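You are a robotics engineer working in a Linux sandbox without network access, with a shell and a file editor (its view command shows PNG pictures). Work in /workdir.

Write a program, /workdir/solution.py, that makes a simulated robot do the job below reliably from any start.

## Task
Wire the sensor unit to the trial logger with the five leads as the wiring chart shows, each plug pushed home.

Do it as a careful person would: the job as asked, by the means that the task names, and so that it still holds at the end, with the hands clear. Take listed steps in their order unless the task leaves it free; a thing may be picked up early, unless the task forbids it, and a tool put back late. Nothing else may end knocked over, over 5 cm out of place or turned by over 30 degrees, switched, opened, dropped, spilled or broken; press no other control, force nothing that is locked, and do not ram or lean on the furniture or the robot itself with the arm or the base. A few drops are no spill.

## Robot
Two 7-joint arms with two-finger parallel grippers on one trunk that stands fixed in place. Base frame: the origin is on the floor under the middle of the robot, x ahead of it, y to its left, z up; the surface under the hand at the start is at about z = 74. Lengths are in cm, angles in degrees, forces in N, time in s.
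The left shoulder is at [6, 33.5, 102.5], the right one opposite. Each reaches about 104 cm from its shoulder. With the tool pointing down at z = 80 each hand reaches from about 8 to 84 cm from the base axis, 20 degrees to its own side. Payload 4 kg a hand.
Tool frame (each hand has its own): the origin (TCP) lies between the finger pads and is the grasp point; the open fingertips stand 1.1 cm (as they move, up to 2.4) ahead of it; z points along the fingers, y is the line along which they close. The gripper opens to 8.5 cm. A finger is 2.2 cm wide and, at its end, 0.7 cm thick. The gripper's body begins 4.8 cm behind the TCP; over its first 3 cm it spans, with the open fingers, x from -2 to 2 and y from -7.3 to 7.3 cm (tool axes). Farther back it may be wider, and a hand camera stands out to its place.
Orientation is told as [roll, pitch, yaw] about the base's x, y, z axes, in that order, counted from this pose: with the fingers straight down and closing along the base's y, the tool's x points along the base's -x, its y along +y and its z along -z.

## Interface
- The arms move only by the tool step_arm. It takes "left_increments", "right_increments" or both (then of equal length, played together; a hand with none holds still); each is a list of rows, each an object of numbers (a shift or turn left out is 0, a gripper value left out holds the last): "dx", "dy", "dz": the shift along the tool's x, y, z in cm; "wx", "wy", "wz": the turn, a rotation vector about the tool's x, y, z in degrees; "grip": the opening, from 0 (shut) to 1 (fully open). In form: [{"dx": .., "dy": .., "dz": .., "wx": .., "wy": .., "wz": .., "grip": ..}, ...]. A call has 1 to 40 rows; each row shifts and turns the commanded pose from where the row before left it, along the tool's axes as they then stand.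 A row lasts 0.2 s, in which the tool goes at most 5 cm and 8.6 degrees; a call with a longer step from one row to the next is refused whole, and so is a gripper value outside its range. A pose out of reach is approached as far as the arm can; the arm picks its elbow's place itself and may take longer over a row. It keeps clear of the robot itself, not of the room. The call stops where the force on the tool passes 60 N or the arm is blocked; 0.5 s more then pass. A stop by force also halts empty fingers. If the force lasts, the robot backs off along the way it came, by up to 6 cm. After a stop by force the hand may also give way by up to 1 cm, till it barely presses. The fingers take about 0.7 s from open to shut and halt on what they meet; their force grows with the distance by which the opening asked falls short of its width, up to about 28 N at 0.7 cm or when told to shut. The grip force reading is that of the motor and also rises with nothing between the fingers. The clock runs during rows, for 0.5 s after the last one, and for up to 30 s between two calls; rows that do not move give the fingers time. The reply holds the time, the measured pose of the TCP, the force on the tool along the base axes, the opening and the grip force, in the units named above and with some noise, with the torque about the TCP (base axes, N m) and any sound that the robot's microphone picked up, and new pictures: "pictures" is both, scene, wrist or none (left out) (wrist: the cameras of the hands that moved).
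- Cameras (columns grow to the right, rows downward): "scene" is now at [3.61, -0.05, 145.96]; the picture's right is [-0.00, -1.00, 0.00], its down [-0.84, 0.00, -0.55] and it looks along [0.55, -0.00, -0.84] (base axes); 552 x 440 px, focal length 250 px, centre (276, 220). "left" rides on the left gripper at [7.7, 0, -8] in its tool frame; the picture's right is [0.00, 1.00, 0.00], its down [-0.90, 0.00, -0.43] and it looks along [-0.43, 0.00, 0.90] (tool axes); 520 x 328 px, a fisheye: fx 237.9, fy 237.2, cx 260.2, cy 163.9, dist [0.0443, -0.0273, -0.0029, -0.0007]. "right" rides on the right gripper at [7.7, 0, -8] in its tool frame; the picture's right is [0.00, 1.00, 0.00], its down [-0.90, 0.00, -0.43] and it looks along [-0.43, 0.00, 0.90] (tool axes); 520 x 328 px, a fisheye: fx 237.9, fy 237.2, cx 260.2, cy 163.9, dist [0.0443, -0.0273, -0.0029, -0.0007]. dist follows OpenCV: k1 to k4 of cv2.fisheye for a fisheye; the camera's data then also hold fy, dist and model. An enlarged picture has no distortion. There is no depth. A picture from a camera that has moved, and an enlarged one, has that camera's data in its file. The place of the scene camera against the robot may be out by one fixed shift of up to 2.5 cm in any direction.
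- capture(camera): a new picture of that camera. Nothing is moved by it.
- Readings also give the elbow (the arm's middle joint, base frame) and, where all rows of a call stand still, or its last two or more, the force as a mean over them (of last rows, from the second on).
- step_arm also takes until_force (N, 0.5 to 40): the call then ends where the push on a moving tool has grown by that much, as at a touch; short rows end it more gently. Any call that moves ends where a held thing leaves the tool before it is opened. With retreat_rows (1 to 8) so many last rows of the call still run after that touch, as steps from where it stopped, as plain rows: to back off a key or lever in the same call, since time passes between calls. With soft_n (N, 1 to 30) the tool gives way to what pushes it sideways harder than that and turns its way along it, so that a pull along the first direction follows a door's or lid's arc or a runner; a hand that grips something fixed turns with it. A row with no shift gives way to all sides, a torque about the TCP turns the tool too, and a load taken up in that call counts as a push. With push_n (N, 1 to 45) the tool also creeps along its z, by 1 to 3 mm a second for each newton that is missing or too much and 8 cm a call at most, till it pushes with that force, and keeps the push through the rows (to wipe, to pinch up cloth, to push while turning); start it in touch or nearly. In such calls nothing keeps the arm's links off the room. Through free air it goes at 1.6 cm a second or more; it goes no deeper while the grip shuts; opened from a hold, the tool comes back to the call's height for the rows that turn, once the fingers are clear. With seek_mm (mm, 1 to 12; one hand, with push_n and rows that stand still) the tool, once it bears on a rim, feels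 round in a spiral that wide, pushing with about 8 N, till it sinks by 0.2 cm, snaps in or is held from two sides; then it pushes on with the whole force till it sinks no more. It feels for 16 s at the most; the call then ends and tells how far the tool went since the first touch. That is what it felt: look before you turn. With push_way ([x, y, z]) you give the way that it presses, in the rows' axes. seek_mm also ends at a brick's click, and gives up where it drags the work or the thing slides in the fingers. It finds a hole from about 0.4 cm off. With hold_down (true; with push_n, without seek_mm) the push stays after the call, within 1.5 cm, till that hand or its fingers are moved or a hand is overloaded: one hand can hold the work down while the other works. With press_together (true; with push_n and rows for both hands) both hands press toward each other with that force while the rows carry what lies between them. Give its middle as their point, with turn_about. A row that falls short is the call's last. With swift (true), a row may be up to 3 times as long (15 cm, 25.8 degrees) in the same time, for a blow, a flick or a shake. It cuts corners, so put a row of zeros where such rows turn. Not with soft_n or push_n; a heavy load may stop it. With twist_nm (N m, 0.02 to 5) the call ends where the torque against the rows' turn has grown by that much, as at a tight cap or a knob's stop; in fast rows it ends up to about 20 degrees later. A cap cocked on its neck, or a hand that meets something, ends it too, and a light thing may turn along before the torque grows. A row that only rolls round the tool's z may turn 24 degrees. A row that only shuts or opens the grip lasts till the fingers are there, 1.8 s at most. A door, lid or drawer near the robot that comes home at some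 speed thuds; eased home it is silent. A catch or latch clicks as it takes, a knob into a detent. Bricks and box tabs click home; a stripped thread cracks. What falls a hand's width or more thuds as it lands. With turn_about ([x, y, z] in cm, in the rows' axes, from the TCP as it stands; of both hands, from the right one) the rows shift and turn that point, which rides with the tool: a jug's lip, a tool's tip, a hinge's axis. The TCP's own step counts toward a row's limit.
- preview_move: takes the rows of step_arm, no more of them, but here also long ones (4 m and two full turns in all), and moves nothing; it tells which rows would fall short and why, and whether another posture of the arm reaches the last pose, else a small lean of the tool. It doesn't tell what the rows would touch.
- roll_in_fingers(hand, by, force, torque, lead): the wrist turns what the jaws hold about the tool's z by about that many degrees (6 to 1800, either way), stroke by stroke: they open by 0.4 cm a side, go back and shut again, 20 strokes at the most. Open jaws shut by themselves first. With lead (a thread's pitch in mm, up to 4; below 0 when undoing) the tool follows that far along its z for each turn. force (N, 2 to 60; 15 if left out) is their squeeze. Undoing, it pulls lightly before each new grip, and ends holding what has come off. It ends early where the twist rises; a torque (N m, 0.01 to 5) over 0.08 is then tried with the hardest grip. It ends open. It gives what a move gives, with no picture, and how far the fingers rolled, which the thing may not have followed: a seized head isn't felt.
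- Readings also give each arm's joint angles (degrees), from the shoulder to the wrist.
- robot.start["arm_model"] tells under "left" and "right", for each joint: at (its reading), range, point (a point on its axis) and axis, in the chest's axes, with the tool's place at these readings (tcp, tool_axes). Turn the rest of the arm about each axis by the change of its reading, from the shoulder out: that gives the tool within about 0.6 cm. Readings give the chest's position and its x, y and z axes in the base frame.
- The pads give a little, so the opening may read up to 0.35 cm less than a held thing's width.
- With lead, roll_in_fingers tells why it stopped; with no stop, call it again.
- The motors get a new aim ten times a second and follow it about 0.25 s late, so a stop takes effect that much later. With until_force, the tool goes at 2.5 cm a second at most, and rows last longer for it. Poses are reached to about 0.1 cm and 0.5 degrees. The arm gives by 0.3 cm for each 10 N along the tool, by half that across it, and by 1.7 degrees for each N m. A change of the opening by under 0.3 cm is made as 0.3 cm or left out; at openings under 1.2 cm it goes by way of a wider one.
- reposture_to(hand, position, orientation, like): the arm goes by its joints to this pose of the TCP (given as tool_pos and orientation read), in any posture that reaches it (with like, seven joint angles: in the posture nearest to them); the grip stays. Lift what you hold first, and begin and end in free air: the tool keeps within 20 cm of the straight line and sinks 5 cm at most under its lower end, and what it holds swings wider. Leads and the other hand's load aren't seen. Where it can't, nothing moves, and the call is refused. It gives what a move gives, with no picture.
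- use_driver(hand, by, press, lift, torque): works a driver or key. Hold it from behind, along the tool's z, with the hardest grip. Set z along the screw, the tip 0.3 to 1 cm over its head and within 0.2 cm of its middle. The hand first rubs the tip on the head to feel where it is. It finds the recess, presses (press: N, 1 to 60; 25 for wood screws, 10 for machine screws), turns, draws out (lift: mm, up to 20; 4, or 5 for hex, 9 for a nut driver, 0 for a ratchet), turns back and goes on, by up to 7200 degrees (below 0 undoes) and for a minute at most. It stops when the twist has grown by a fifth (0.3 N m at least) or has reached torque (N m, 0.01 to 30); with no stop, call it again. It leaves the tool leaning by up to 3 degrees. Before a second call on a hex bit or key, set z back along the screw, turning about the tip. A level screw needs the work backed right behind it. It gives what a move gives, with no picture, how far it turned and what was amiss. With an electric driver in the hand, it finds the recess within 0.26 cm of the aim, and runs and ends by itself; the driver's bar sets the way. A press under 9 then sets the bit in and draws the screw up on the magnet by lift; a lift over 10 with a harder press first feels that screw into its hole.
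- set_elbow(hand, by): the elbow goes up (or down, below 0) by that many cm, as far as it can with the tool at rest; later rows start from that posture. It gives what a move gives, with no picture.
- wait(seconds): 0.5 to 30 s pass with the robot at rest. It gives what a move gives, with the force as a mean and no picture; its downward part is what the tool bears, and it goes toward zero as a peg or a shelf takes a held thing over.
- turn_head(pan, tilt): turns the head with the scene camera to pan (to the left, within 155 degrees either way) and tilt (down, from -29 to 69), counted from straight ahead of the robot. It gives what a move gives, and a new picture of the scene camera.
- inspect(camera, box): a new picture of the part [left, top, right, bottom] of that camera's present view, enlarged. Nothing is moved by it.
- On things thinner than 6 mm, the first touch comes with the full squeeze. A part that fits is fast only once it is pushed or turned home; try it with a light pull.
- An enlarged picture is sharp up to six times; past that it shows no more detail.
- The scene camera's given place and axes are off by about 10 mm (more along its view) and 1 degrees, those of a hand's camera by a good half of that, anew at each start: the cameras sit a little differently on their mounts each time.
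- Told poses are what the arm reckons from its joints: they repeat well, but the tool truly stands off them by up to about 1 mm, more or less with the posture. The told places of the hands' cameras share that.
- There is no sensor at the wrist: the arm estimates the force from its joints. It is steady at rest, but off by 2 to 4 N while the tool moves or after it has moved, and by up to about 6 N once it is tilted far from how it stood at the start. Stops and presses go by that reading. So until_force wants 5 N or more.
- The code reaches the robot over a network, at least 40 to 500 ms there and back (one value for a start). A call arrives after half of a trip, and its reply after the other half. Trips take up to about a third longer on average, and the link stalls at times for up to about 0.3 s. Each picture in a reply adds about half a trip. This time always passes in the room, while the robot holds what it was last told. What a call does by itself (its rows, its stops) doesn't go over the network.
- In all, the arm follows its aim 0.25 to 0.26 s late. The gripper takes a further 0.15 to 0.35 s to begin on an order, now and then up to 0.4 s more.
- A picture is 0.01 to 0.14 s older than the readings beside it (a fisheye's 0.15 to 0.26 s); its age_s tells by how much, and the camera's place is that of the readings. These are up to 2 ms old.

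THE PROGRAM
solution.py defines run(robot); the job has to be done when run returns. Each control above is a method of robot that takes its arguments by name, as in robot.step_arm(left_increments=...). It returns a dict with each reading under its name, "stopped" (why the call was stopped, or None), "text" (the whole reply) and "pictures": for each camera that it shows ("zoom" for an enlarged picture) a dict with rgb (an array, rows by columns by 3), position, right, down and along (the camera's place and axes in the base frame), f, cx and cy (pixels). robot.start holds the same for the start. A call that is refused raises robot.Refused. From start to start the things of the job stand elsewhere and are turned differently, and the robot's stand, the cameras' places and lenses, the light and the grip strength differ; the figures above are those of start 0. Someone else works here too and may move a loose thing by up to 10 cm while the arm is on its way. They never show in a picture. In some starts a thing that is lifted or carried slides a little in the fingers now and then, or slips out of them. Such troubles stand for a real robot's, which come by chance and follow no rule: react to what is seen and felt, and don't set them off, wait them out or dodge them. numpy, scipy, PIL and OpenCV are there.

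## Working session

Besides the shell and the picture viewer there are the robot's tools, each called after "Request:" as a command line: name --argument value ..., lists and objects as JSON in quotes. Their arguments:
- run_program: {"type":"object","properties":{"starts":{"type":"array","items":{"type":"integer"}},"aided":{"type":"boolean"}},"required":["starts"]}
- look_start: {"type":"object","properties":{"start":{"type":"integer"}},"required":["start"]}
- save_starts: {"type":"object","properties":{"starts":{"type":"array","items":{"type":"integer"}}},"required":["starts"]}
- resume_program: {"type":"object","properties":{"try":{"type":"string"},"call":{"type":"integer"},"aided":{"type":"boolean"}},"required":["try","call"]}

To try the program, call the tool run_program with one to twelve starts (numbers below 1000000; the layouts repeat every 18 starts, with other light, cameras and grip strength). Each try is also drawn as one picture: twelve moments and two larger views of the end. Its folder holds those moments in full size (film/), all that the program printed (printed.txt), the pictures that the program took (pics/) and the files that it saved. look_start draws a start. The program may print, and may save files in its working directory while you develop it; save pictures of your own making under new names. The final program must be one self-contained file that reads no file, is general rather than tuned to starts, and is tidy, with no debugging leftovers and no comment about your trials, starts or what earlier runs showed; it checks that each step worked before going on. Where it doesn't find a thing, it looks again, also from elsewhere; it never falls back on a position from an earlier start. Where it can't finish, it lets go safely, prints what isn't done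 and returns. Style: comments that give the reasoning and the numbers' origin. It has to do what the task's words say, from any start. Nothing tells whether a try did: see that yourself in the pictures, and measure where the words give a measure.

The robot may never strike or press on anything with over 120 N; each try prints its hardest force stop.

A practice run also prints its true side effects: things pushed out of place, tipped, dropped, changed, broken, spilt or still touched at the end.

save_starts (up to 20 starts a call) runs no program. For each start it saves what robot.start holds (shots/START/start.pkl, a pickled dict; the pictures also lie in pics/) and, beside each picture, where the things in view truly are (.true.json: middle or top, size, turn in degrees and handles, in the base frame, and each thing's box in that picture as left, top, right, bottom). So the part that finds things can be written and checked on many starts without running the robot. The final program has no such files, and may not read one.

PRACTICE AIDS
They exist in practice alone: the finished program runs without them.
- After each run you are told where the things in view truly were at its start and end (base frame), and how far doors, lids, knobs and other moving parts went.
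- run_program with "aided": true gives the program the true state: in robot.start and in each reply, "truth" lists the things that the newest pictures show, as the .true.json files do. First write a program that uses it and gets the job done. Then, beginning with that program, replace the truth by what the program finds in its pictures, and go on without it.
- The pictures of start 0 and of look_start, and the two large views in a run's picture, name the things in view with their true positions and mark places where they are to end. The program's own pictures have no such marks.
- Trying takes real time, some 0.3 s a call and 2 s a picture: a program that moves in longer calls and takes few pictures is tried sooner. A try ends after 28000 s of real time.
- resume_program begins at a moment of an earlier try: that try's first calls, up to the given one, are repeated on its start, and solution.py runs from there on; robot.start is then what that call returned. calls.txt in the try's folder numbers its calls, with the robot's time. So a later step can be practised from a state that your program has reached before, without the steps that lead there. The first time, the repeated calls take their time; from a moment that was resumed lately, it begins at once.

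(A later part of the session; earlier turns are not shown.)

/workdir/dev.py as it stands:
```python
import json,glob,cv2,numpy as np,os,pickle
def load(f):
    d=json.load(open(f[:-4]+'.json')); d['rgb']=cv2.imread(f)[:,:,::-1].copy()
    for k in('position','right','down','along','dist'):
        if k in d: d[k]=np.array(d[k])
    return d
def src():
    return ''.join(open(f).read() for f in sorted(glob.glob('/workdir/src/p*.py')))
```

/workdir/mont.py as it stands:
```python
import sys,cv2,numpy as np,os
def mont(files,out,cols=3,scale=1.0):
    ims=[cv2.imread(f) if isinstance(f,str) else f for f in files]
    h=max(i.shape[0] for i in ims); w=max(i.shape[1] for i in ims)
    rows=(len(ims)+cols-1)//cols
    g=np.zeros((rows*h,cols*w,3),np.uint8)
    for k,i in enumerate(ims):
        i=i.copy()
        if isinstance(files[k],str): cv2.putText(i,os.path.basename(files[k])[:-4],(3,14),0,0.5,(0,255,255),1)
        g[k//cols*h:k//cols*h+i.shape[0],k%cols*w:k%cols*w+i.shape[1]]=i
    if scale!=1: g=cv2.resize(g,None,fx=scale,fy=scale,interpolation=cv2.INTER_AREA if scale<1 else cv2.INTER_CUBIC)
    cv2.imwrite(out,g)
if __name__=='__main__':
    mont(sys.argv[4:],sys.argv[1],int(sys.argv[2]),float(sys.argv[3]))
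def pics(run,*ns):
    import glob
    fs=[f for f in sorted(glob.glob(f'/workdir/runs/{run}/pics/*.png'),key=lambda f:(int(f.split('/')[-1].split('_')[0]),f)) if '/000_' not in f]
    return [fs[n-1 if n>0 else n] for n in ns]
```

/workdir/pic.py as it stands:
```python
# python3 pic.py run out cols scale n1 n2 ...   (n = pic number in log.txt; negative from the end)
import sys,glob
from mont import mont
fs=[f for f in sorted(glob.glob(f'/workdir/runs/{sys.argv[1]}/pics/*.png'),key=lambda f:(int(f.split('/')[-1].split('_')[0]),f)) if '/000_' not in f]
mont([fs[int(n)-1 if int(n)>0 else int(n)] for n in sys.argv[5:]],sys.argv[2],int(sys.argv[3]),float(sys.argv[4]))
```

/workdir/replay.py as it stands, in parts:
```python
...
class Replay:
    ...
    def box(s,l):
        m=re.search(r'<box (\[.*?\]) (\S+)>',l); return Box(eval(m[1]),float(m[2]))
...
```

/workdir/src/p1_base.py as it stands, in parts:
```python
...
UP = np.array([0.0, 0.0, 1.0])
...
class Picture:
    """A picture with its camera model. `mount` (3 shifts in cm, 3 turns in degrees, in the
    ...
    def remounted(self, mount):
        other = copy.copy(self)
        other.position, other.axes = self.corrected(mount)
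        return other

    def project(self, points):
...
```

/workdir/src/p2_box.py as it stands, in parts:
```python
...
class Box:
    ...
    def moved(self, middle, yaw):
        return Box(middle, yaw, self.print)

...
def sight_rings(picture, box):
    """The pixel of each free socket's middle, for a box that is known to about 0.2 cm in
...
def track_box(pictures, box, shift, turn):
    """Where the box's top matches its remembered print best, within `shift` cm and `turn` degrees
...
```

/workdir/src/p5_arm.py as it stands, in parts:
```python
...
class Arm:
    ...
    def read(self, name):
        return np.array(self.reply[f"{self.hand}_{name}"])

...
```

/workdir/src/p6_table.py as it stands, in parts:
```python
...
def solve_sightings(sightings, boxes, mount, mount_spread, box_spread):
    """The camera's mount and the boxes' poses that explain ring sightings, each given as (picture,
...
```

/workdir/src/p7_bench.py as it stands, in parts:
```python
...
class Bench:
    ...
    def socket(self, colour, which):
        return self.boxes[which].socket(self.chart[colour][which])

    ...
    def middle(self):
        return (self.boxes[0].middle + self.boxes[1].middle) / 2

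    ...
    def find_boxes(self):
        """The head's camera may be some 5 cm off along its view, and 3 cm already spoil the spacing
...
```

Request:
run_program --starts '[41400,42301,43202,44103,45004,45905,46806,47707,48608,49509,50410,51311]' --aided false

```text
start 41400: the program ran to its end; ended at 736 s after 465 calls; force stops 0; side effects: none; picture: runs/032_start41400/film.png
truly, at the start (base frame, cm): red lead middle [47.8, -4.7, 74.3]; red plug middle [54.2, 19.1, 74.7], turned 151.0 degrees; red plug middle [45.8, -29.5, 74.7], turned -3.0 degrees; blue lead middle [55.8, -4.4, 74.3]; blue plug middle [60.9, 19.9, 74.7], turned 169.0 degrees; blue plug middle [51.1, -28.8, 74.7], turned -11.0 degrees; yellow lead middle [46.7, 15.2, 74.3]; yellow plug middle [51.2, 39.6, 74.7], turned 169.0 degrees; yellow plug middle [42.9, -9.2, 74.7], turned -8.0 degrees; green lead middle [56.7, 8.0, 74.4]; green plug middle [55.6, 32.9, 74.7], turned -177.0 degrees; green plug middle [59.3, -16.7, 74.7], turned 8.0 degrees; white lead middle [48.0, 6.0, 74.5]; white plug middle [46.9, 30.3, 74.7], turned -175.0 degrees; white plug middle [44.1, -18.3, 74.7], turned -10.0 degrees; sensor unit middle [71.6, 17.1, 76.4], turned -92.0 degrees
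truly, at the end (base frame, cm): red lead middle [77.3, 11.0, 87.2]; red plug middle [71.9, 25.1, 79.4], turned 26.0 degrees; red plug middle [71.8, -4.0, 79.4], turned 170.0 degrees; blue lead middle [74.7, 7.9, 83.4]; blue plug middle [71.8, 21.1, 79.4], turned 5.0 degrees; blue plug middle [72.8, -0.1, 79.4], turned 106.0 degrees; yellow lead middle [76.4, 1.2, 86.3]; yellow plug middle [71.6, 17.1, 79.4], turned 1.0 degrees; yellow plug middle [69.9, -11.8, 79.4], turned 127.0 degrees; green lead middle [74.5, -0.2, 88.8]; green plug middle [71.5, 13.1, 79.4], turned 39.0 degrees; green plug middle [68.9, -15.6, 79.4], turned 177.0 degrees; white lead middle [78.8, -1.1, 85.5]; white plug middle [71.4, 9.1, 79.4], turned 10.0 degrees; white plug middle [70.8, -7.9, 79.4], turned 153.0 degrees

start 42301: the program ran to its end; ended at 845 s after 451 calls; force stops 0; side effects: none; picture: runs/032_start42301/film.png
truly, at the start (base frame, cm): red lead middle [36.3, -16.6, 74.3]; red plug middle [36.3, 8.3, 74.7], turned 179.0 degrees; red plug middle [36.3, -41.5, 74.7], turned 0.0 degrees; blue lead middle [46.5, -7.6, 74.3]; blue plug middle [45.8, 16.2, 74.7], turned 17.0 degrees; blue plug middle [47.3, -31.1, 74.7], turned -157.0 degrees; yellow lead middle [26.7, -13.4, 74.3]; yellow plug middle [28.0, 11.4, 74.7], turned 177.0 degrees; yellow plug middle [25.5, -38.3, 74.7], turned -2.0 degrees; green lead middle [45.2, 1.2, 74.4]; green plug middle [42.0, 25.9, 74.7], turned -173.0 degrees; green plug middle [48.5, -23.4, 74.7], turned 8.0 degrees; white lead middle [33.3, -5.8, 74.3]; white plug middle [32.7, 18.9, 74.7], turned 3.0 degrees; white plug middle [27.4, -29.5, 74.8], turned 136.0 degrees; sensor unit middle [56.0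, 8.2, 76.4], turned -97.0 degrees
truly, at the end (base frame, cm): red lead middle [62.5, 1.2, 87.9]; red plug middle [57.0, 16.2, 79.4], turned -61.0 degrees; red plug middle [57.4, -13.2, 79.4], turned 177.0 degrees; blue lead middle [55.2, 1.3, 83.6]; blue plug middle [56.5, 12.2, 79.4], turned -108.0 degrees; blue plug middle [57.5, -9.2, 79.4], turned -177.0 degrees; yellow lead middle [61.0, -4.9, 88.1]; yellow plug middle [56.0, 8.2, 79.4], turned 26.0 degrees; yellow plug middle [57.0, -21.2, 79.4], turned -173.0 degrees; green lead middle [59.9, -10.2, 89.7]; green plug middle [55.5, 4.3, 79.4], turned -2.0 degrees; green plug middle [56.9, -25.2, 79.4], turned -179.0 degrees; white lead middle [63.4, -9.7, 87.4]; white plug middle [55.0, 0.3, 79.4], turned 0.0 degrees; white plug middle [57.2, -17.2, 79.4], turned 153.0 degrees

start 43202: the program ran to its end; ended at 806 s after 479 calls; force stops 0; side effects: none; picture: runs/032_start43202/film.png
truly, at the start (base frame, cm): red lead middle [40.8, 10.3, 74.3]; red plug middle [40.0, 35.1, 74.7], turned -179.0 degrees; red plug middle [41.6, -14.6, 74.7], turned 2.0 degrees; blue lead middle [53.5, 11.5, 74.3]; blue plug middle [55.0, 36.4, 74.7], turned 176.0 degrees; blue plug middle [52.1, -13.3, 74.7], turned -3.0 degrees; yellow lead middle [31.5, 9.5, 74.3]; yellow plug middle [30.5, 34.4, 74.7], turned -178.0 degrees; yellow plug middle [32.4, -15.4, 74.7], turned 3.0 degrees; green lead middle [48.3, -1.5, 74.3]; green plug middle [44.9, 23.2, 74.7], turned -173.0 degrees; green plug middle [51.7, -26.1, 74.7], turned 8.0 degrees; white lead middle [35.6, -4.8, 74.3]; white plug middle [34.5, 20.0, 74.7], turned -178.0 degrees; white plug middle [36.8, -29.7, 74.7],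 turned 3.0 degrees; sensor unit middle [59.7, 18.2, 76.4], turned -92.0 degrees
truly, at the end (base frame, cm): red lead middle [62.1, 11.8, 83.7]; red plug middle [60.1, 26.2, 79.4], turned 85.0 degrees; red plug middle [63.8, -2.8, 79.4], turned -173.0 degrees; blue lead middle [63.5, 8.4, 84.5]; blue plug middle [59.9, 22.2, 79.4], turned 3.0 degrees; blue plug middle [63.1, 1.1, 79.4], turned 141.0 degrees; yellow lead middle [68.1, 5.4, 85.9]; yellow plug middle [59.8, 18.2, 79.4], turned -11.0 degrees; yellow plug middle [65.0, -10.7, 79.4], turned -140.0 degrees; green lead middle [67.3, 2.2, 87.4]; green plug middle [59.6, 14.2, 79.4], turned 31.0 degrees; green plug middle [65.6, -14.7, 79.4], turned -168.0 degrees; white lead middle [67.4, 6.5, 85.8]; white plug middle [59.4, 10.2, 79.4], turned 8.0 degrees; white plug middle [64.4, -6.8, 79.4], turned -169.0 degrees

start 44103: the program ran to its end; ended at 1267 s after 635 calls; force stops 0; side effects: none; picture: runs/032_start44103/film.png
truly, at the start (base frame, cm): red lead middle [28.9, -1.2, 74.3]; red plug middle [29.4, 23.7, 74.7], turned 178.0 degrees; red plug middle [28.5, -26.1, 74.7], turned -1.0 degrees; blue lead middle [49.7, 2.6, 74.3]; blue plug middle [49.1, 27.5, 74.7], turned -179.0 degrees; blue plug middle [50.4, -22.3, 74.7], turned 2.0 degrees; yellow lead middle [25.0, 13.7, 74.3]; yellow plug middle [24.1, 38.6, 74.7], turned -178.0 degrees; yellow plug middle [26.0, -11.1, 74.7], turned 3.0 degrees; green lead middle [44.1, 15.7, 74.3]; green plug middle [48.6, 40.2, 74.7], turned 169.0 degrees; green plug middle [39.6, -8.8, 74.7], turned -10.0 degrees; white lead middle [31.9, 14.6, 74.3]; white plug middle [30.1, 39.4, 74.7], turned -176.0 degrees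; white plug middle [33.8, -10.2, 74.7], turned 5.0 degrees; sensor unit middle [57.6, 23.2, 76.4], turned -88.0 degrees
truly, at the end (base frame, cm): red lead middle [63.2, 17.6, 88.0]; red plug middle [57.4, 31.2, 79.4], turned 48.0 degrees; red plug middle [59.0, 1.5, 79.4], turned -169.0 degrees; blue lead middle [59.5, 14.6, 83.8]; blue plug middle [57.5, 27.2, 79.4], turned -96.0 degrees; blue plug middle [58.7, 5.5, 79.4], turned -180.0 degrees; yellow lead middle [63.5, 7.9, 87.8]; yellow plug middle [57.6, 23.2, 79.4], turned 14.0 degrees; yellow plug middle [59.5, -6.5, 79.4], turned 159.0 degrees; green lead middle [63.6, 4.8, 88.5]; green plug middle [57.7, 19.2, 79.4], turned 2.0 degrees; green plug middle [59.8, -10.5, 79.4], turned -176.0 degrees; white lead middle [61.0, 3.7, 82.8]; white plug middle [57.8, 15.2, 79.4], turned 3.0 degrees; white plug middle [59.2, -2.5, 79.4], turned 167.0 degrees; sensor unit middle [57.6, 23.2, 76.4], turned -88.0 degrees
Setback: the right arm was stopped on its way.
Setback: the right arm was stopped on its way.
Setback: the right arm was stopped on its way.
Setback: the right arm was stopped on its way.

start 45004: the program ran to its end; ended at 803 s after 466 calls; force stops 0; side effects: none; picture: runs/032_start45004/film.png
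truly, at the start (base frame, cm): red lead middle [47.8, -1.4, 74.4]; red plug middle [52.8, 22.9, 74.7], turned 168.0 degrees; red plug middle [44.3, -25.9, 74.7], turned -8.0 degrees; blue lead middle [59.3, 12.9, 74.3]; blue plug middle [59.3, 37.8, 74.7], turned 179.0 degrees; blue plug middle [59.3, -12.0, 74.7], turned 0.0 degrees; yellow lead middle [40.7, 7.3, 74.3]; yellow plug middle [41.5, 32.1, 74.7], turned 178.0 degrees; yellow plug middle [39.9, -17.6, 74.7], turned -1.0 degrees; green lead middle [53.3, 9.3, 74.3]; green plug middle [55.6, 33.8, 74.7], turned -6.0 degrees; green plug middle [49.8, -15.2, 74.7], turned 175.0 degrees; white lead middle [50.1, 1.6, 74.4]; white plug middle [45.7, 26.1, 74.7], turned -173.0 degrees; white plug middle [56.1, -22.5, 74.7], turned 20.0 degrees; trial logger middle [69.9, -2.6, 76.4], turned -92.0 degrees
truly, at the end (base frame, cm): red lead middle [74.9, 16.5, 88.0]; red plug middle [69.2, 30.3, 79.4], turned 55.0 degrees; red plug middle [70.0, 1.4, 79.4], turned 170.0 degrees; blue lead middle [70.8, 19.8, 85.4]; blue plug middle [69.5, 26.3, 79.4], turned 54.0 degrees; blue plug middle [70.2, 5.4, 79.4], turned 173.0 degrees; yellow lead middle [74.7, 9.6, 87.2]; yellow plug middle [69.9, 22.3, 79.4], turned 32.0 degrees; yellow plug middle [69.7, -6.6, 79.4], turned -174.0 degrees; green lead middle [70.7, 3.0, 83.7]; green plug middle [70.2, 18.3, 79.4], turned -1.0 degrees; green plug middle [69.6, -10.6, 79.4], turned 132.0 degrees; white lead middle [76.9, 8.5, 88.3]; white plug middle [70.6, 14.3, 79.4], turned 15.0 degrees; white plug middle [69.9, -2.6, 79.4], turned -171.0 degrees

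start 45905: the program ran to its end; ended at 814 s after 487 calls; force stops 0; side effects: none; picture: runs/032_start45905/film.png
truly, at the start (base frame, cm): red lead middle [36.1, 11.9, 74.3]; red plug middle [34.8, 36.7, 74.7], turned 4.0 degrees; red plug middle [36.1, -13.0, 74.7], turned 5.0 degrees; blue lead middle [45.0, 14.1, 74.3]; blue plug middle [44.5, 39.0, 74.7], turned -179.0 degrees; blue plug middle [45.5, -10.8, 74.7], turned 2.0 degrees; yellow lead middle [26.6, 3.1, 74.3]; yellow plug middle [27.1, 28.0, 74.7], turned 178.0 degrees; yellow plug middle [26.1, -21.8, 74.7], turned -1.0 degrees; green lead middle [48.3, 5.0, 74.3]; green plug middle [47.5, 29.9, 74.7], turned -179.0 degrees; green plug middle [49.1, -19.9, 74.7], turned 2.0 degrees; white lead middle [34.0, 0.7, 74.3]; white plug middle [34.2, 25.5, 74.7], turned 179.0 degrees; white plug middle [33.9, -24.2, 74.7], turned 0.0 degrees; trial logger middle [56.4, -2.8, 76.4], turned -88.0 degrees
truly, at the end (base frame, cm): red lead middle [60.2, 17.5, 88.8]; red plug middle [56.7, 31.1, 79.4], turned 45.0 degrees; red plug middle [56.2, 1.2, 79.4], turned -177.0 degrees; blue lead middle [62.4, 14.2, 86.1]; blue plug middle [56.4, 27.1, 79.4], turned 7.0 degrees; blue plug middle [56.1, 5.2, 79.4], turned 120.0 degrees; yellow lead middle [61.2, 9.7, 87.5]; yellow plug middle [56.0, 23.2, 79.4], turned 43.0 degrees; yellow plug middle [56.5, -6.8, 79.4], turned -170.0 degrees; green lead middle [59.9, 5.7, 88.7]; green plug middle [55.6, 19.2, 79.4], turned 38.0 degrees; green plug middle [56.6, -10.8, 79.4], turned -179.0 degrees; white lead middle [62.9, 8.6, 86.9]; white plug middle [55.3, 15.2, 79.4], turned -14.0 degrees; white plug middle [56.4,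 -2.8, 79.4], turned -176.0 degrees; sensor unit middle [56.0, 23.1, 76.4], turned -95.0 degrees

start 46806: the program ran to its end; ended at 900 s after 542 calls; force stops 0; side effects: none; picture: runs/032_start46806/film.png
truly, at the start (base frame, cm): red lead middle [44.9, -5.0, 74.3]; red plug middle [45.5, 19.7, 74.7], turned 0.0 degrees; red plug middle [43.1, -29.7, 74.7], turned 178.0 degrees; blue lead middle [56.0, -2.2, 74.3]; blue plug middle [55.2, 22.7, 74.7], turned -179.0 degrees; blue plug middle [56.9, -27.1, 74.7], turned 2.0 degrees; yellow lead middle [36.8, 6.0, 74.3]; yellow plug middle [37.2, 30.9, 74.7], turned 179.0 degrees; yellow plug middle [36.5, -18.9, 74.7], turned 0.0 degrees; green lead middle [61.6, 15.5, 74.3]; green plug middle [65.0, 40.2, 74.7], turned 169.0 degrees; green plug middle [58.1, -9.2, 74.7], turned -6.0 degrees; white lead middle [45.3, 6.2, 74.3]; white plug middle [41.3, 30.8, 74.7], turned -173.0 degrees; white plug middle [48.3, -18.5, 74.7], turned 1.0 degrees; sensor unit middle [65.1, 18.2, 76.5], turned -90.0 degrees
truly, at the end (base frame, cm): red lead middle [69.7, 13.0, 89.5]; red plug middle [65.1, 26.2, 79.4], turned 47.0 degrees; red plug middle [67.1, -2.9, 79.4], turned -174.0 degrees; blue lead middle [66.6, 7.6, 83.8]; blue plug middle [65.1, 22.2, 79.4], turned 6.0 degrees; blue plug middle [67.0, 1.1, 79.4], turned 15.0 degrees; yellow lead middle [70.7, 3.3, 89.2]; yellow plug middle [65.1, 18.2, 79.4], turned -7.0 degrees; yellow plug middle [67.3, -10.9, 79.4], turned 163.0 degrees; green lead middle [66.7, 2.3, 83.0]; green plug middle [65.1, 14.2, 79.4], turned 9.0 degrees; green plug middle [67.4, -14.8, 79.4], turned -77.0 degrees; white lead middle [72.4, 2.5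, 89.7]; white plug middle [65.1, 10.2, 79.4], turned -8.0 degrees; white plug middle [67.2, -6.9, 79.4], turned -161.0 degrees

start 47707: the program ran to its end; ended at 819 s after 490 calls; force stops 0; side effects: none; picture: runs/032_start47707/film.png
truly, at the start (base frame, cm): red lead middle [36.2, 3.3, 74.3]; red plug middle [35.2, 28.2, 74.7], turned -178.0 degrees; red plug middle [37.1, -21.6, 74.7], turned 3.0 degrees; blue lead middle [48.5, 14.7, 74.3]; blue plug middle [48.5, 39.6, 74.8], turned 15.0 degrees; blue plug middle [48.1, -10.2, 74.7], turned 179.0 degrees; yellow lead middle [25.7, 12.2, 74.3]; yellow plug middle [24.8, 37.1, 74.7], turned -178.0 degrees; yellow plug middle [26.7, -12.6, 74.7], turned 3.0 degrees; green lead middle [45.7, 1.5, 74.3]; green plug middle [41.9, 26.1, 74.7], turned -172.0 degrees; green plug middle [49.6, -23.1, 74.7], turned 9.0 degrees; white lead middle [31.6, 4.0, 74.3]; white plug middle [30.3, 28.9, 74.7], turned -177.0 degrees; white plug middle [32.9, -20.8, 74.7], turned 4.0 degrees; sensor unit middle [54.6, 22.1, 76.4], turned -83.0 degrees
truly, at the end (base frame, cm): red lead middle [59.1, 17.3, 89.0]; red plug middle [53.5, 30.1, 79.4], turned 66.0 degrees; red plug middle [57.4, 1.1, 79.4], turned 179.0 degrees; blue lead middle [56.3, 19.1, 83.6]; blue plug middle [54.0, 26.1, 79.4], turned -58.0 degrees; blue plug middle [57.1, 5.0, 79.4], turned -83.0 degrees; yellow lead middle [62.0, 7.9, 86.9]; yellow plug middle [54.6, 22.1, 79.4], turned 20.0 degrees; yellow plug middle [58.1, -6.9, 79.4], turned -174.0 degrees; green lead middle [61.6, 3.9, 88.5]; green plug middle [58.4, -10.9, 79.4], turned 142.0 degrees; white lead middle [62.9, 9.6, 87.5]; white plug middle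 [55.6, 14.2, 79.4], turned 52.0 degrees; white plug middle [57.7, -2.9, 79.4], turned -170.0 degrees; sensor unit middle [54.6, 22.1, 76.4], turned -83.0 degrees

start 48608: the program ran to its end; ended at 944 s after 499 calls; force stops 0; side effects: none; picture: runs/032_start48608/film.png
truly, at the start (base frame, cm): red lead middle [46.1, -6.6, 74.3]; red plug middle [42.3, 18.0, 74.7], turned 1.0 degrees; red plug middle [49.2, -31.4, 74.7], turned -173.0 degrees; blue lead middle [58.1, -1.5, 74.2]; blue plug middle [54.6, 23.2, 74.7], turned -172.0 degrees; blue plug middle [61.8, -26.1, 75.0], turned 53.0 degrees; yellow lead middle [31.9, 2.7, 74.3]; yellow plug middle [31.2, 27.6, 74.7], turned -179.0 degrees; yellow plug middle [32.7, -22.2, 74.7], turned 2.0 degrees; green lead middle [50.3, 14.2, 74.3]; green plug middle [48.3, 39.0, 74.7], turned -176.0 degrees; green plug middle [52.4, -10.6, 74.7], turned 5.0 degrees; white lead middle [43.5, 13.9, 74.3]; white plug middle [43.5, 38.8, 74.7], turned 180.0 degrees; white plug middle [43.5, -10.9, 74.7], turned 0.0 degrees; trial logger middle [62.7, -9.5, 76.5], turned -92.0 degrees
truly, at the end (base frame, cm): red lead middle [68.7, 9.4, 85.7]; red plug middle [62.6, 24.4, 79.4], turned 2.0 degrees; red plug middle [62.9, -5.5, 79.4], turned 172.0 degrees; blue lead middle [65.3, 6.5, 83.7]; blue plug middle [62.7, 20.4, 79.4], turned -121.0 degrees; blue plug middle [63.0, -1.5, 79.4], turned 174.0 degrees; yellow lead middle [68.1, 0.5, 86.1]; yellow plug middle [62.7, 16.4, 79.4], turned -6.0 degrees; yellow plug middle [62.6, -13.5, 79.4], turned 132.0 degrees; green lead middle [66.4, -0.5, 87.2]; green plug middle [62.8, 12.4, 79.4], turned -4.0 degrees; green plug middle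 [62.4, -17.5, 79.4], turned -98.0 degrees; white lead middle [69.1, 2.4, 85.0]; white plug middle [62.9, 8.4, 79.4], turned 2.0 degrees; white plug middle [62.7, -9.5, 79.4], turned -110.0 degrees

start 49509: the program ran to its end; ended at 855 s after 470 calls; force stops 0; side effects: none; picture: runs/032_start49509/film.png
truly, at the start (base frame, cm): red lead middle [45.7, -0.6, 74.3]; red plug middle [38.9, 22.9, 74.7], turned 22.0 degrees; red plug middle [46.2, -25.3, 74.7], turned 176.0 degrees; blue lead middle [50.6, 10.9, 74.3]; blue plug middle [51.9, 35.8, 74.7], turned 177.0 degrees; blue plug middle [49.4, -14.0, 74.7], turned -2.0 degrees; yellow lead middle [32.4, 19.6, 74.4]; yellow plug middle [40.2, 42.8, 74.7], turned -16.0 degrees; yellow plug middle [31.2, -3.9, 74.7], turned -166.0 degrees; green lead middle [44.0, 11.5, 74.4]; green plug middle [44.9, 36.1, 74.7], turned 2.0 degrees; green plug middle [43.3, -13.2, 74.7], turned 179.0 degrees; white lead middle [35.0, 14.5, 74.3]; white plug middle [34.7, 39.3, 74.7], turned -10.0 degrees; white plug middle [35.7, -10.4, 74.7], turned 180.0 degrees; sensor unit middle [60.6, 21.3, 76.4], turned -91.0 degrees
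truly, at the end (base frame, cm): red lead middle [61.3, 14.4, 83.8]; red plug middle [60.8, 29.3, 79.4], turned -28.0 degrees; red plug middle [60.3, -0.3, 79.4], turned 170.0 degrees; blue lead middle [61.5, 17.1, 85.6]; blue plug middle [60.7, 25.3, 79.4], turned 6.0 degrees; blue plug middle [60.9, 3.6, 79.4], turned 163.0 degrees; yellow lead middle [64.6, 5.2, 88.0]; yellow plug middle [60.6, 21.3, 79.4], turned 10.0 degrees; yellow plug middle [58.9, -8.2, 79.4], turned 121.0 degrees; green lead middle [62.9, 2.4, 89.7]; green plug middle [60.5, 17.3, 79.4], turned 8.0 degrees; green plug middle [58.2, -12.2, 79.4], turned 165.0 degrees; white lead middle [67.0, 3.1, 87.6]; white plug middle [60.4, 13.3, 79.4], turned 19.0 degrees; white plug middle [59.6, -4.3, 79.4], turned 133.0 degrees

start 50410: the program ran to its end; ended at 715 s after 431 calls; force stops 0; side effects: none; picture: runs/032_start50410/film.png
truly, at the start (base frame, cm): red lead middle [53.6, -12.0, 74.4]; red plug middle [46.9, 11.8, 74.7], turned 12.0 degrees; red plug middle [57.1, -36.6, 74.7], turned -175.0 degrees; blue lead middle [51.1, -10.1, 74.3]; blue plug middle [57.2, 13.6, 74.7], turned 169.0 degrees; blue plug middle [47.8, -33.9, 74.7], turned 8.0 degrees; yellow lead middle [36.0, -10.8, 74.3]; yellow plug middle [34.5, 14.1, 74.7], turned -177.0 degrees; yellow plug middle [37.6, -35.6, 74.7], turned 4.0 degrees; green lead middle [50.0, 2.2, 74.5]; green plug middle [54.3, 26.3, 74.7], turned -5.0 degrees; green plug middle [51.4, -21.4, 74.7], turned -148.0 degrees; white lead middle [44.2, 5.8, 74.3]; white plug middle [44.1, 30.7, 74.7], turned 180.0 degrees; white plug middle [44.3, -19.1, 74.7], turned 1.0 degrees; trial logger middle [68.2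, -13.0, 76.4], turned -94.0 degrees
truly, at the end (base frame, cm): red lead middle [67.8, 2.7, 82.3]; red plug middle [71.4, 20.1, 79.4], turned 174.0 degrees; red plug middle [68.4, -9.0, 79.4], turned 167.0 degrees; blue lead middle [69.8, 2.9, 84.2]; blue plug middle [70.3, 16.3, 79.4], turned -82.0 degrees; blue plug middle [68.7, -5.0, 79.4], turned 169.0 degrees; yellow lead middle [73.3, -1.9, 88.6]; yellow plug middle [69.2, 12.4, 79.4], turned 25.0 degrees; yellow plug middle [67.9, -17.0, 79.4], turned -175.0 degrees; green lead middle [71.8, -6.8, 89.4]; green plug middle [68.1, 8.6, 79.4], turned -3.0 degrees; green plug middle [67.7, -21.0, 79.4], turned 146.0 degrees; white lead middle [74.6, -2.7, 87.8]; white plug middle [67.0, 4.7, 79.4], turned -15.0 degrees; white plug middle [68.2, -13.0, 79.4], turned 169.0 degrees

start 51311: the program ran to its end; ended at 184 s after 79 calls; force stops 0; side effects: none; picture: runs/032_start51311/film.png
truly, at the start (base frame, cm): red lead middle [42.1, -5.2, 74.3]; red plug middle [36.1, 18.6, 74.7], turned -167.0 degrees; red plug middle [41.4, -29.6, 74.7], turned -14.0 degrees; blue lead middle [47.0, 9.8, 74.3]; blue plug middle [46.5, 34.7, 74.7], turned -179.0 degrees; blue plug middle [47.6, -15.1, 74.7], turned 2.0 degrees; yellow lead middle [30.8, 8.3, 74.3]; yellow plug middle [35.6, 32.2, 74.7], turned 177.0 degrees; yellow plug middle [25.3, -15.5, 74.7], turned -4.0 degrees; green lead middle [41.1, 3.5, 74.4]; green plug middle [39.8, 26.7, 74.7], turned 26.0 degrees; green plug middle [38.1, -20.6, 74.7], turned -176.0 degrees; white lead middle [29.7, 6.7, 74.4]; white plug middle [30.6, 31.0, 74.7], turned 158.0 degrees; white plug middle [29.4, -17.9, 74.7], turned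 -13.0 degrees; trial logger middle [56.5, -6.8, 76.4], turned -85.0 degrees
truly, at the end (base frame, cm): red lead middle [42.1, -5.2, 74.3]; red plug middle [36.1, 18.6, 74.7], turned -167.0 degrees; red plug middle [41.4, -29.6, 74.7], turned -14.0 degrees; blue lead middle [47.0, 9.8, 74.3]; blue plug middle [46.5, 34.7, 74.7], turned -179.0 degrees; blue plug middle [47.6, -15.1, 74.7], turned 2.0 degrees; yellow lead middle [30.8, 8.3, 74.3]; yellow plug middle [35.6, 32.2, 74.7], turned 177.0 degrees; yellow plug middle [25.3, -15.5, 74.7], turned -4.0 degrees; green lead middle [41.1, 3.5, 74.4]; green plug middle [39.8, 26.7, 74.7], turned 26.0 degrees; green plug middle [38.1, -20.6, 74.7], turned -176.0 degrees; white lead middle [29.7, 6.7, 74.4]; white plug middle [30.6, 31.0, 74.7], turned 158.0 degrees; white plug middle [29.4, -17.9, 74.7], turned -13.0 degrees
Setback: a box moved while it was measured.
Setback: a box moved while it was measured.
Setback: a box moved while it was measured.
Setback: a box moved while it was measured.
Not done: the boxes and the wiring chart could not be made out, so no lead is in.
```

```bash
cd /workdir; awk '{printf "%s:%s ", $1,$4}' runs/032_start51311/calls.txt | head -c 2500; echo; ls runs/032_start51311/pics/*.png | wc -l; python3 pic.py 032_start51311 v/a.png 4 0.8 1 2 3 4 5 6 7 8 9 10 11 12; cat runs/032_start44103/printed.txt; head -c 600 runs/032_start44103/calls.txt
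```

```text
1:step_arm 2:step_arm 3:reposture_to 4:reposture_to 5:reposture_to 6:reposture_to 7:reposture_to 8:reposture_to 9:turn_head 10:inspect 11:inspect 12:step_arm 13:reposture_to 14:step_arm 15:capture 16:reposture_to 17:step_arm 18:capture 19:reposture_to 20:step_arm 21:capture 22:reposture_to 23:step_arm 24:capture 25:reposture_to 26:turn_head 27:inspect 28:inspect 29:step_arm 30:reposture_to 31:step_arm 32:capture 33:reposture_to 34:step_arm 35:capture 36:reposture_to 37:step_arm 38:capture 39:reposture_to 40:step_arm 41:capture 42:step_arm 43:reposture_to 44:turn_head 45:inspect 46:inspect 47:step_arm 48:reposture_to 49:step_arm 50:capture 51:reposture_to 52:step_arm 53:capture 54:reposture_to 55:step_arm 56:capture 57:reposture_to 58:step_arm 59:capture 60:step_arm 61:reposture_to 62:turn_head 63:inspect 64:inspect 65:step_arm 66:reposture_to 67:step_arm 68:capture 69:reposture_to 70:step_arm 71:capture 72:reposture_to 73:step_arm 74:capture 75:reposture_to 76:step_arm 77:capture 78:step_arm 79:reposture_to 
31
Setback: the right arm was stopped on its way.
Setback: the right arm was stopped on its way.
Setback: the right arm was stopped on its way.
Setback: the right arm was stopped on its way.
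1 1.8 s step_arm
2 5.5 s step_arm
3 10.7 s reposture_to
4 14.8 s reposture_to
5 16.9 s reposture_to
6 21.5 s reposture_to
7 24.3 s reposture_to
8 30.8 s reposture_to
9 32.4 s turn_head
10 32.9 s inspect
11 39.2 s inspect
12 41.4 s step_arm
13 45.8 s reposture_to
14 46.9 s step_arm
15 47.3 s capture
16 51.3 s reposture_to
17 52.4 s step_arm
18 52.7 s capture
19 58.1 s reposture_to
20 59.2 s step_arm
21 59.6 s capture
22 65.8 s reposture_to
23 66.9 s step_arm
24 67.3 s capture
25 76.1 s reposture_to
26 77.2 s step_arm
27 81.7 s reposture_to
28 82.7 s step_arm
29 83.0 s capture
30 89.0 s repostur
```

View /workdir/v/a.png

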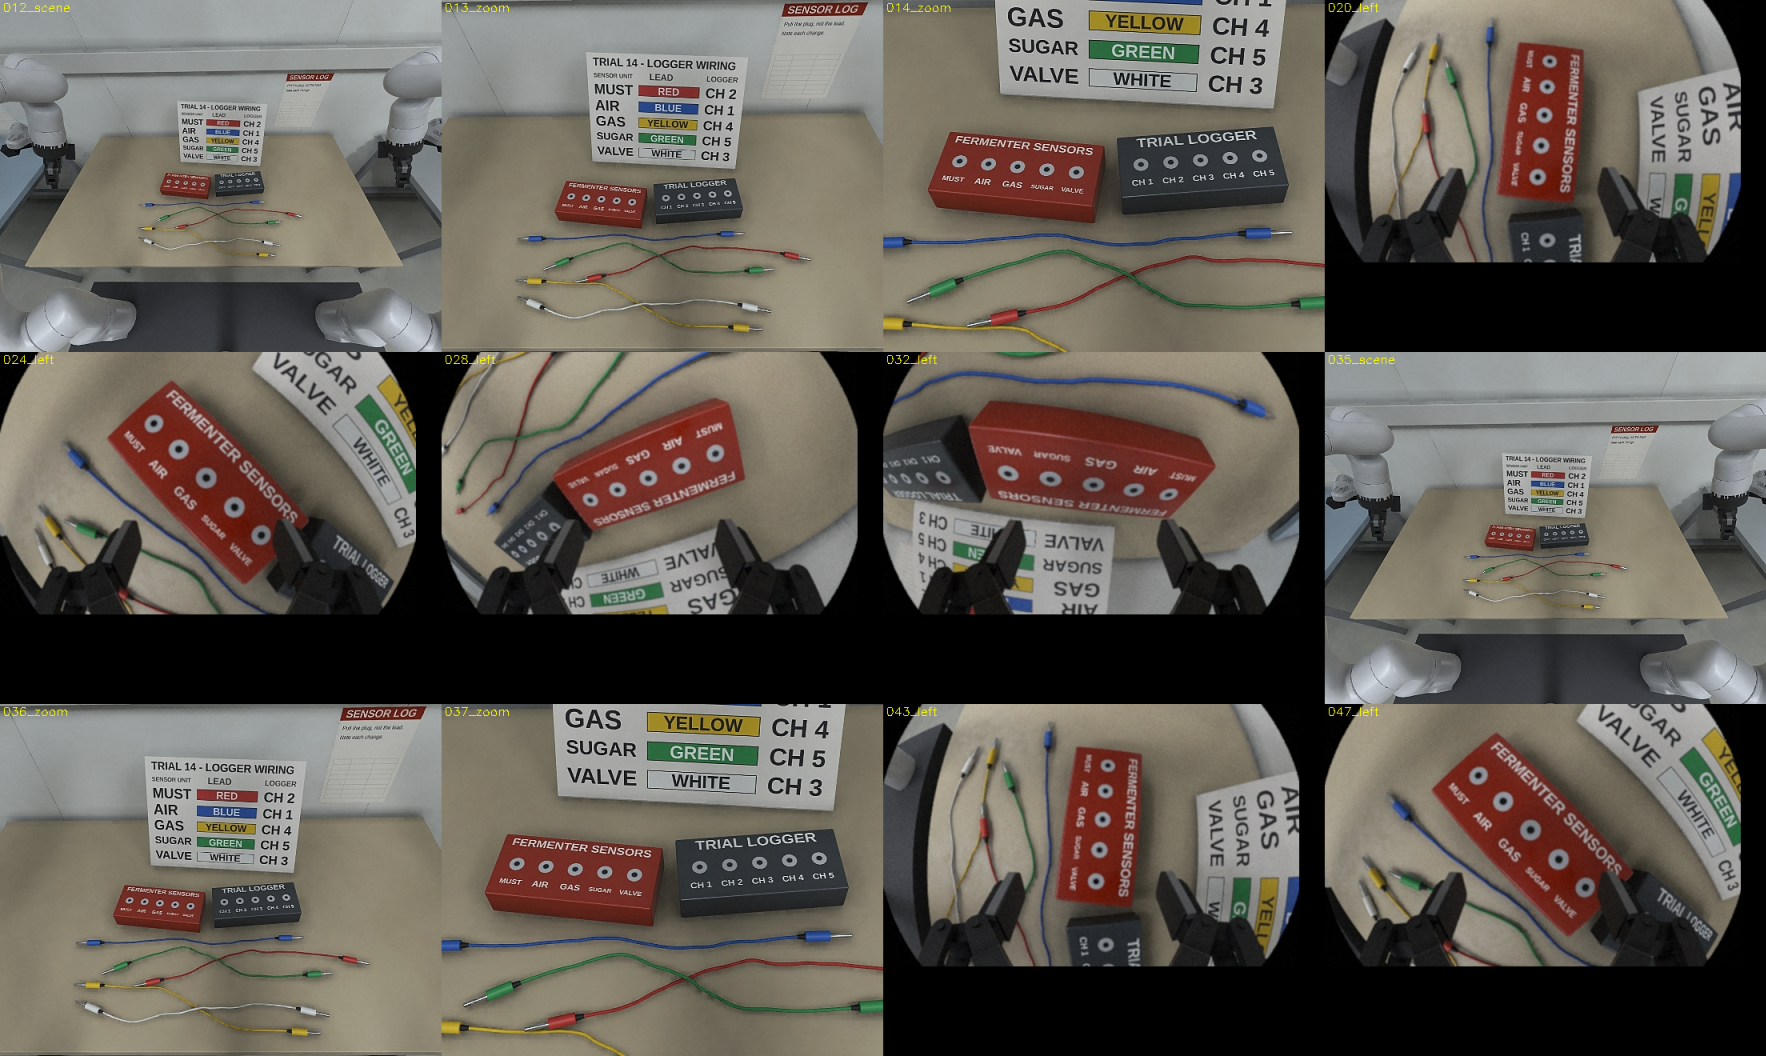

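```bash
cd /workdir; cat > t_cal2.py <<'E'
from replay import *
import sys,time
class H:
    def __init__(s,fs): s.fs=list(fs); s.mount=np.zeros(6)
    def enlarge(s,p): return Picture(load(s.fs.pop(0)),s.mount)
run=sys.argv[1]
fs=[f for f in sorted(glob.glob(f'/workdir/runs/{run}/pics/*.png'),key=lambda f:(int(f.split('/')[-1].split('_')[0]),f)) if '/000_' not in f]
b=Bench.__new__(Bench); b.height=74.0; b.head=H(fs[1:3]); b.find_boxes()
print(b.head.mount,[(x.middle.round(2),round(x.yaw,1)) for x in b.boxes])
guess=box=b.boxes[0]; mount=np.zeros(6); sightings=[]; ims=[]
for f in fs[3:7]:
    picture=Picture(load(f),mount)
    seen, match = max((track_box([picture], box.moved(box.middle + rise * UP, box.yaw), 7, 4.5) for rise in np.arange(-2, 2.1, 0.5)), key=lambda result: result[1])
    new = [(picture, 0, index, pixel) for index, pixel in sight_rings(picture, seen)]
    sightings+=new
    mount,(box,),miss=solve_sightings(sightings, [guess], np.zeros(6), [0.6, 0.6, 0.9, 0.6, 0.6, 0.6], [3, 3, 0.2, 3])
    print(f[-12:],seen.middle.round(2),round(seen.yaw,1),round(match,2),len(new),'|',mount.round(2),box.middle.round(2),round(box.yaw,1),round(miss,2))
    print('   ',[np.round(p.remounted(mount).project(box.socket(i))-px,1).tolist() for p,_,i,px in sightings])
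    im=cv2.resize(cv2.imread(f),None,fx=2,fy=2)
    for _,_,i,px in new: cv2.circle(im,tuple(int(v) for v in (px+.5)*2),2,(0,255,0),-1)
    ims.append(im)
cv2.imwrite('v/a.png',np.vstack([np.hstack(ims[:2]),np.hstack(ims[2:])]))
E
python3 t_cal2.py 032_start51311; cat runs/032_start51311/pics/020_left.json; echo;  cat runs/031_start26111/pics/*_left.json | head -c 900; grep -h -A14 ">> calibrate_hand" runs/02[3-9]*/log.txt runs/03[01]*/log.txt | grep solve_s | awk '{print $NF}' | tr -d ']' | sort -n | uniq -c | tail -30
```

```text
[-0. -0. -2. -0. -0. -0.] [(array([53.56, 16.23, 78.81]), -96.6), (array([54.64, -8.48, 78.84]), -84.9)]
020_left.png [55.08 18.23 79.31] -96.1 0.87 5 | [-0.06  0.12  0.55  0.16  0.04 -0.02] [55.   18.1  78.84] -96.2 0.05
    [[-0.0, 0.1], [0.0, 0.0], [-0.0, -0.0], [0.0, -0.0], [-0.0, 0.0]]
024_left.png [55.17 18.43 78.84] -96.2 0.88 5 | [ 0.36 -0.03  0.43  0.57 -0.13 -0.  ] [55.49 18.07 78.83] -96.2 0.12
    [[-0.0, 0.2], [-0.0, 0.2], [-0.1, 0.1], [0.0, -0.1], [0.0, -0.3], [0.0, -0.0], [-0.1, -0.1], [-0.1, -0.1], [-0.0, -0.0], [0.2, 0.2]]
028_left.png [55.56 18.26 78.33] -96.7 0.88 5 | [ 0.07  0.07  0.63  0.32 -0.57  0.63] [55.4  18.18 78.55] -95.7 0.28
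    [[0.1, 0.4], [0.2, 0.1], [0.1, -0.2], [0.2, -0.6], [0.2, -0.8], [0.3, 0.1], [0.1, 0.1], [-0.1, 0.0], [-0.2, 0.0], [-0.2, 0.1], [0.2, -0.5], [0.1, -0.2], [-0.1, 0.1], [-0.4, 0.4], [-0.7, 0.7]]
032_left.png [55.97 18.65 78.55] -96.1 0.86 5 | [-0.36  0.3  -0.06 -0.31 -1.25  1.34] [55.19 18.29 79.22] -95.0 1.0
    [[-0.6, -0.0], [-0.4, -0.8], [-0.3, -1.5], [-0.1, -2.0], [0.1, -2.3], [0.3, 0.4], [0.2, 0.4], [0.0, 0.2], [-0.1, 0.1], [-0.2, 0.1], [1.8, 1.3], [2.0, 1.6], [1.7, 1.8], [1.2, 2.2], [0.7, 2.5], [0.0, -0.2], [-0.0, -0.3], [-0.5, -0.3], [-1.1, -0.4], [-1.7, -0.5]]
{"position": [53.65, 12.16, 103.4], "right": [1.0, 0.0032, -0.002], "down": [0.0029, -0.9869, -0.1613], "along": [-0.0024, 0.1613, -0.9869], "f": 237.9, "cx": 260.2, "cy": 163.9, "fy": 237.2, "dist": [0.0443, -0.0273, -0.0029, -0.0007], "model": "fisheye", "age_s": 0.198}
{"position": [39.54, 26.87, 118.33], "right": [-0.0026, 1.0, -0.0001], "down": [0.9035, 0.0024, 0.4287], "along": [0.4287, 0.0011, -0.9035], "f": 237.9, "cx": 260.2, "cy": 163.9, "fy": 237.2, "dist": [0.0443, -0.0273, -0.0029, -0.0007], "model": "fisheye", "age_s": 0.195}{"position": [54.85, 13.73, 103.39], "right": [1.0, 0.0039, -0.0027], "down": [0.0034, -0.9859, -0.1671], "along": [-0.0033, 0.1671, -0.9859], "f": 237.9, "cx": 260.2, "cy": 163.9, "fy": 237.2, "dist": [0.0443, -0.0273, -0.0029, -0.0007], "model": "fisheye", "age_s": 0.194}{"position": [54.67, 16.99, 97.6], "right": [0.6461, -0.7632, -0.0006], "down": [-0.7608, -0.644, -0.0797], "along": [0.0604, 0.052, -0.9968], "f": 237.9, "cx": 260.2, "cy": 163.9, "fy": 237.2, "dist": [0.0443, -0.0273, -0.0029, -0.0007], "model": "fisheye", "age_s": 0.185}{"position": [45.94, 23.27, 97.67], "right": [0.5041, 0.8636, -0.0005], "down":       3 0.01
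     21 0.02
     52 0.03
     70 0.04
     95 0.05
     96 0.06
     57 0.07
     66 0.08
     45 0.09
     36 0.10
     29 0.11
     18 0.12
     11 0.13
      8 0.14
      9 0.15
      2 0.16
      5 0.17
      4 0.18
      4 0.19
      2 0.22
      1 0.23
      1 0.24
      3 0.25
      1 0.32
```

```bash
cd /workdir; cat >> t_cal2.py <<'E'
def solve(S,extra,prior=3):
    def mis(x):
        b=guess.moved(guess.middle+x[6:9],guess.yaw+x[9]); out=[]
        for p,_,i,px in S:
            q=p.remounted(x[:6])
            if extra:
                q.focal=p.focal*(1+x[10]/100); q.centre=p.centre+x[11:13]
            out.append(q.project(b.socket(i))-px)
        return np.array(out)
    r=least_squares(lambda x:np.r_[mis(x).ravel()/0.2,x/prior/3],np.zeros(13))
    print(extra,r.x.round(2),(guess.middle+r.x[6:9]).round(2),round(guess.yaw+r.x[9],1),np.linalg.norm(mis(r.x),axis=1).round(1).tolist())
solve(sightings,0);solve(sightings,1)
for k in range(4): solve(sightings[:5*k]+sightings[5*k+5:],0)
for f in fs[3:7]: print(open(f[:-4]+'.json').read()[:170],load(f)['age_s'])
E
python3 t_cal2.py 032_start51311 | tail -12
```

```text
0 [-0.54  0.35 -0.84  0.39 -1.39  1.83  1.3   1.94  1.08  2.18  0.    0.
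  0.  ] [54.86 18.17 79.89] -94.5 [0.5, 0.5, 0.2, 0.3, 0.8, 0.4, 0.4, 0.2, 0.1, 0.4, 0.3, 0.3, 0.1, 0.2, 0.6]
0 [-0.9  -0.82 -0.62  2.94 -1.35  2.55  1.15  1.56  0.66  3.02  0.    0.
  0.  ] [54.71 17.8  79.48] -93.6 [0.3, 0.4, 0.3, 0.3, 1.4, 1.1, 0.9, 0.5, 0.2, 0.6, 0.9, 0.6, 0.3, 0.4, 0.8]
0 [-0.67  0.04  0.34 -0.09 -2.31  1.6   1.82  2.16  0.03  1.9   0.    0.
  0.  ] [55.39 18.39 78.84] -94.7 [1.1, 0.4, 0.2, 0.9, 1.3, 0.1, 0.3, 0.3, 0.1, 0.5, 0.3, 0.5, 0.5, 0.1, 1.3]
0 [-0.15 -0.01  0.55  0.6  -1.18  3.15  1.79  1.95 -0.17  3.48  0.    0.
  0.  ] [55.36 18.18 78.64] -93.2 [0.5, 0.3, 0.1, 0.5, 0.8, 0.1, 0.2, 0.2, 0.1, 0.3, 0.5, 0.1, 0.2, 0.5, 0.5]
{"position": [53.65, 12.16, 103.4], "right": [1.0, 0.0032, -0.002], "down": [0.0029, -0.9869, -0.1613], "along": [-0.0024, 0.1613, -0.9869], "f": 237.9, "cx": 260.2, "cy" 0.198
{"position": [53.91, 17.04, 97.77], "right": [0.6441, -0.7649, 0.0011], "down": [-0.7624, -0.6421, -0.0799], "along": [0.0618, 0.0506, -0.9968], "f": 237.9, "cx": 260.2,  0.188
{"position": [45.89, 23.57, 97.77], "right": [0.5004, 0.8658, -0.001], "down": [0.746, -0.4306, 0.508], "along": [0.4394, -0.2549, -0.8613], "f": 237.9, "cx": 260.2, "cy" 0.178
{"position": [41.66, 16.87, 90.05], "right": [-0.0865, 0.9962, 0.004], "down": [0.6353, 0.052, 0.7705], "along": [0.7674, 0.0692, -0.6374], "f": 237.9, "cx": 260.2, "cy": 0.186
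```

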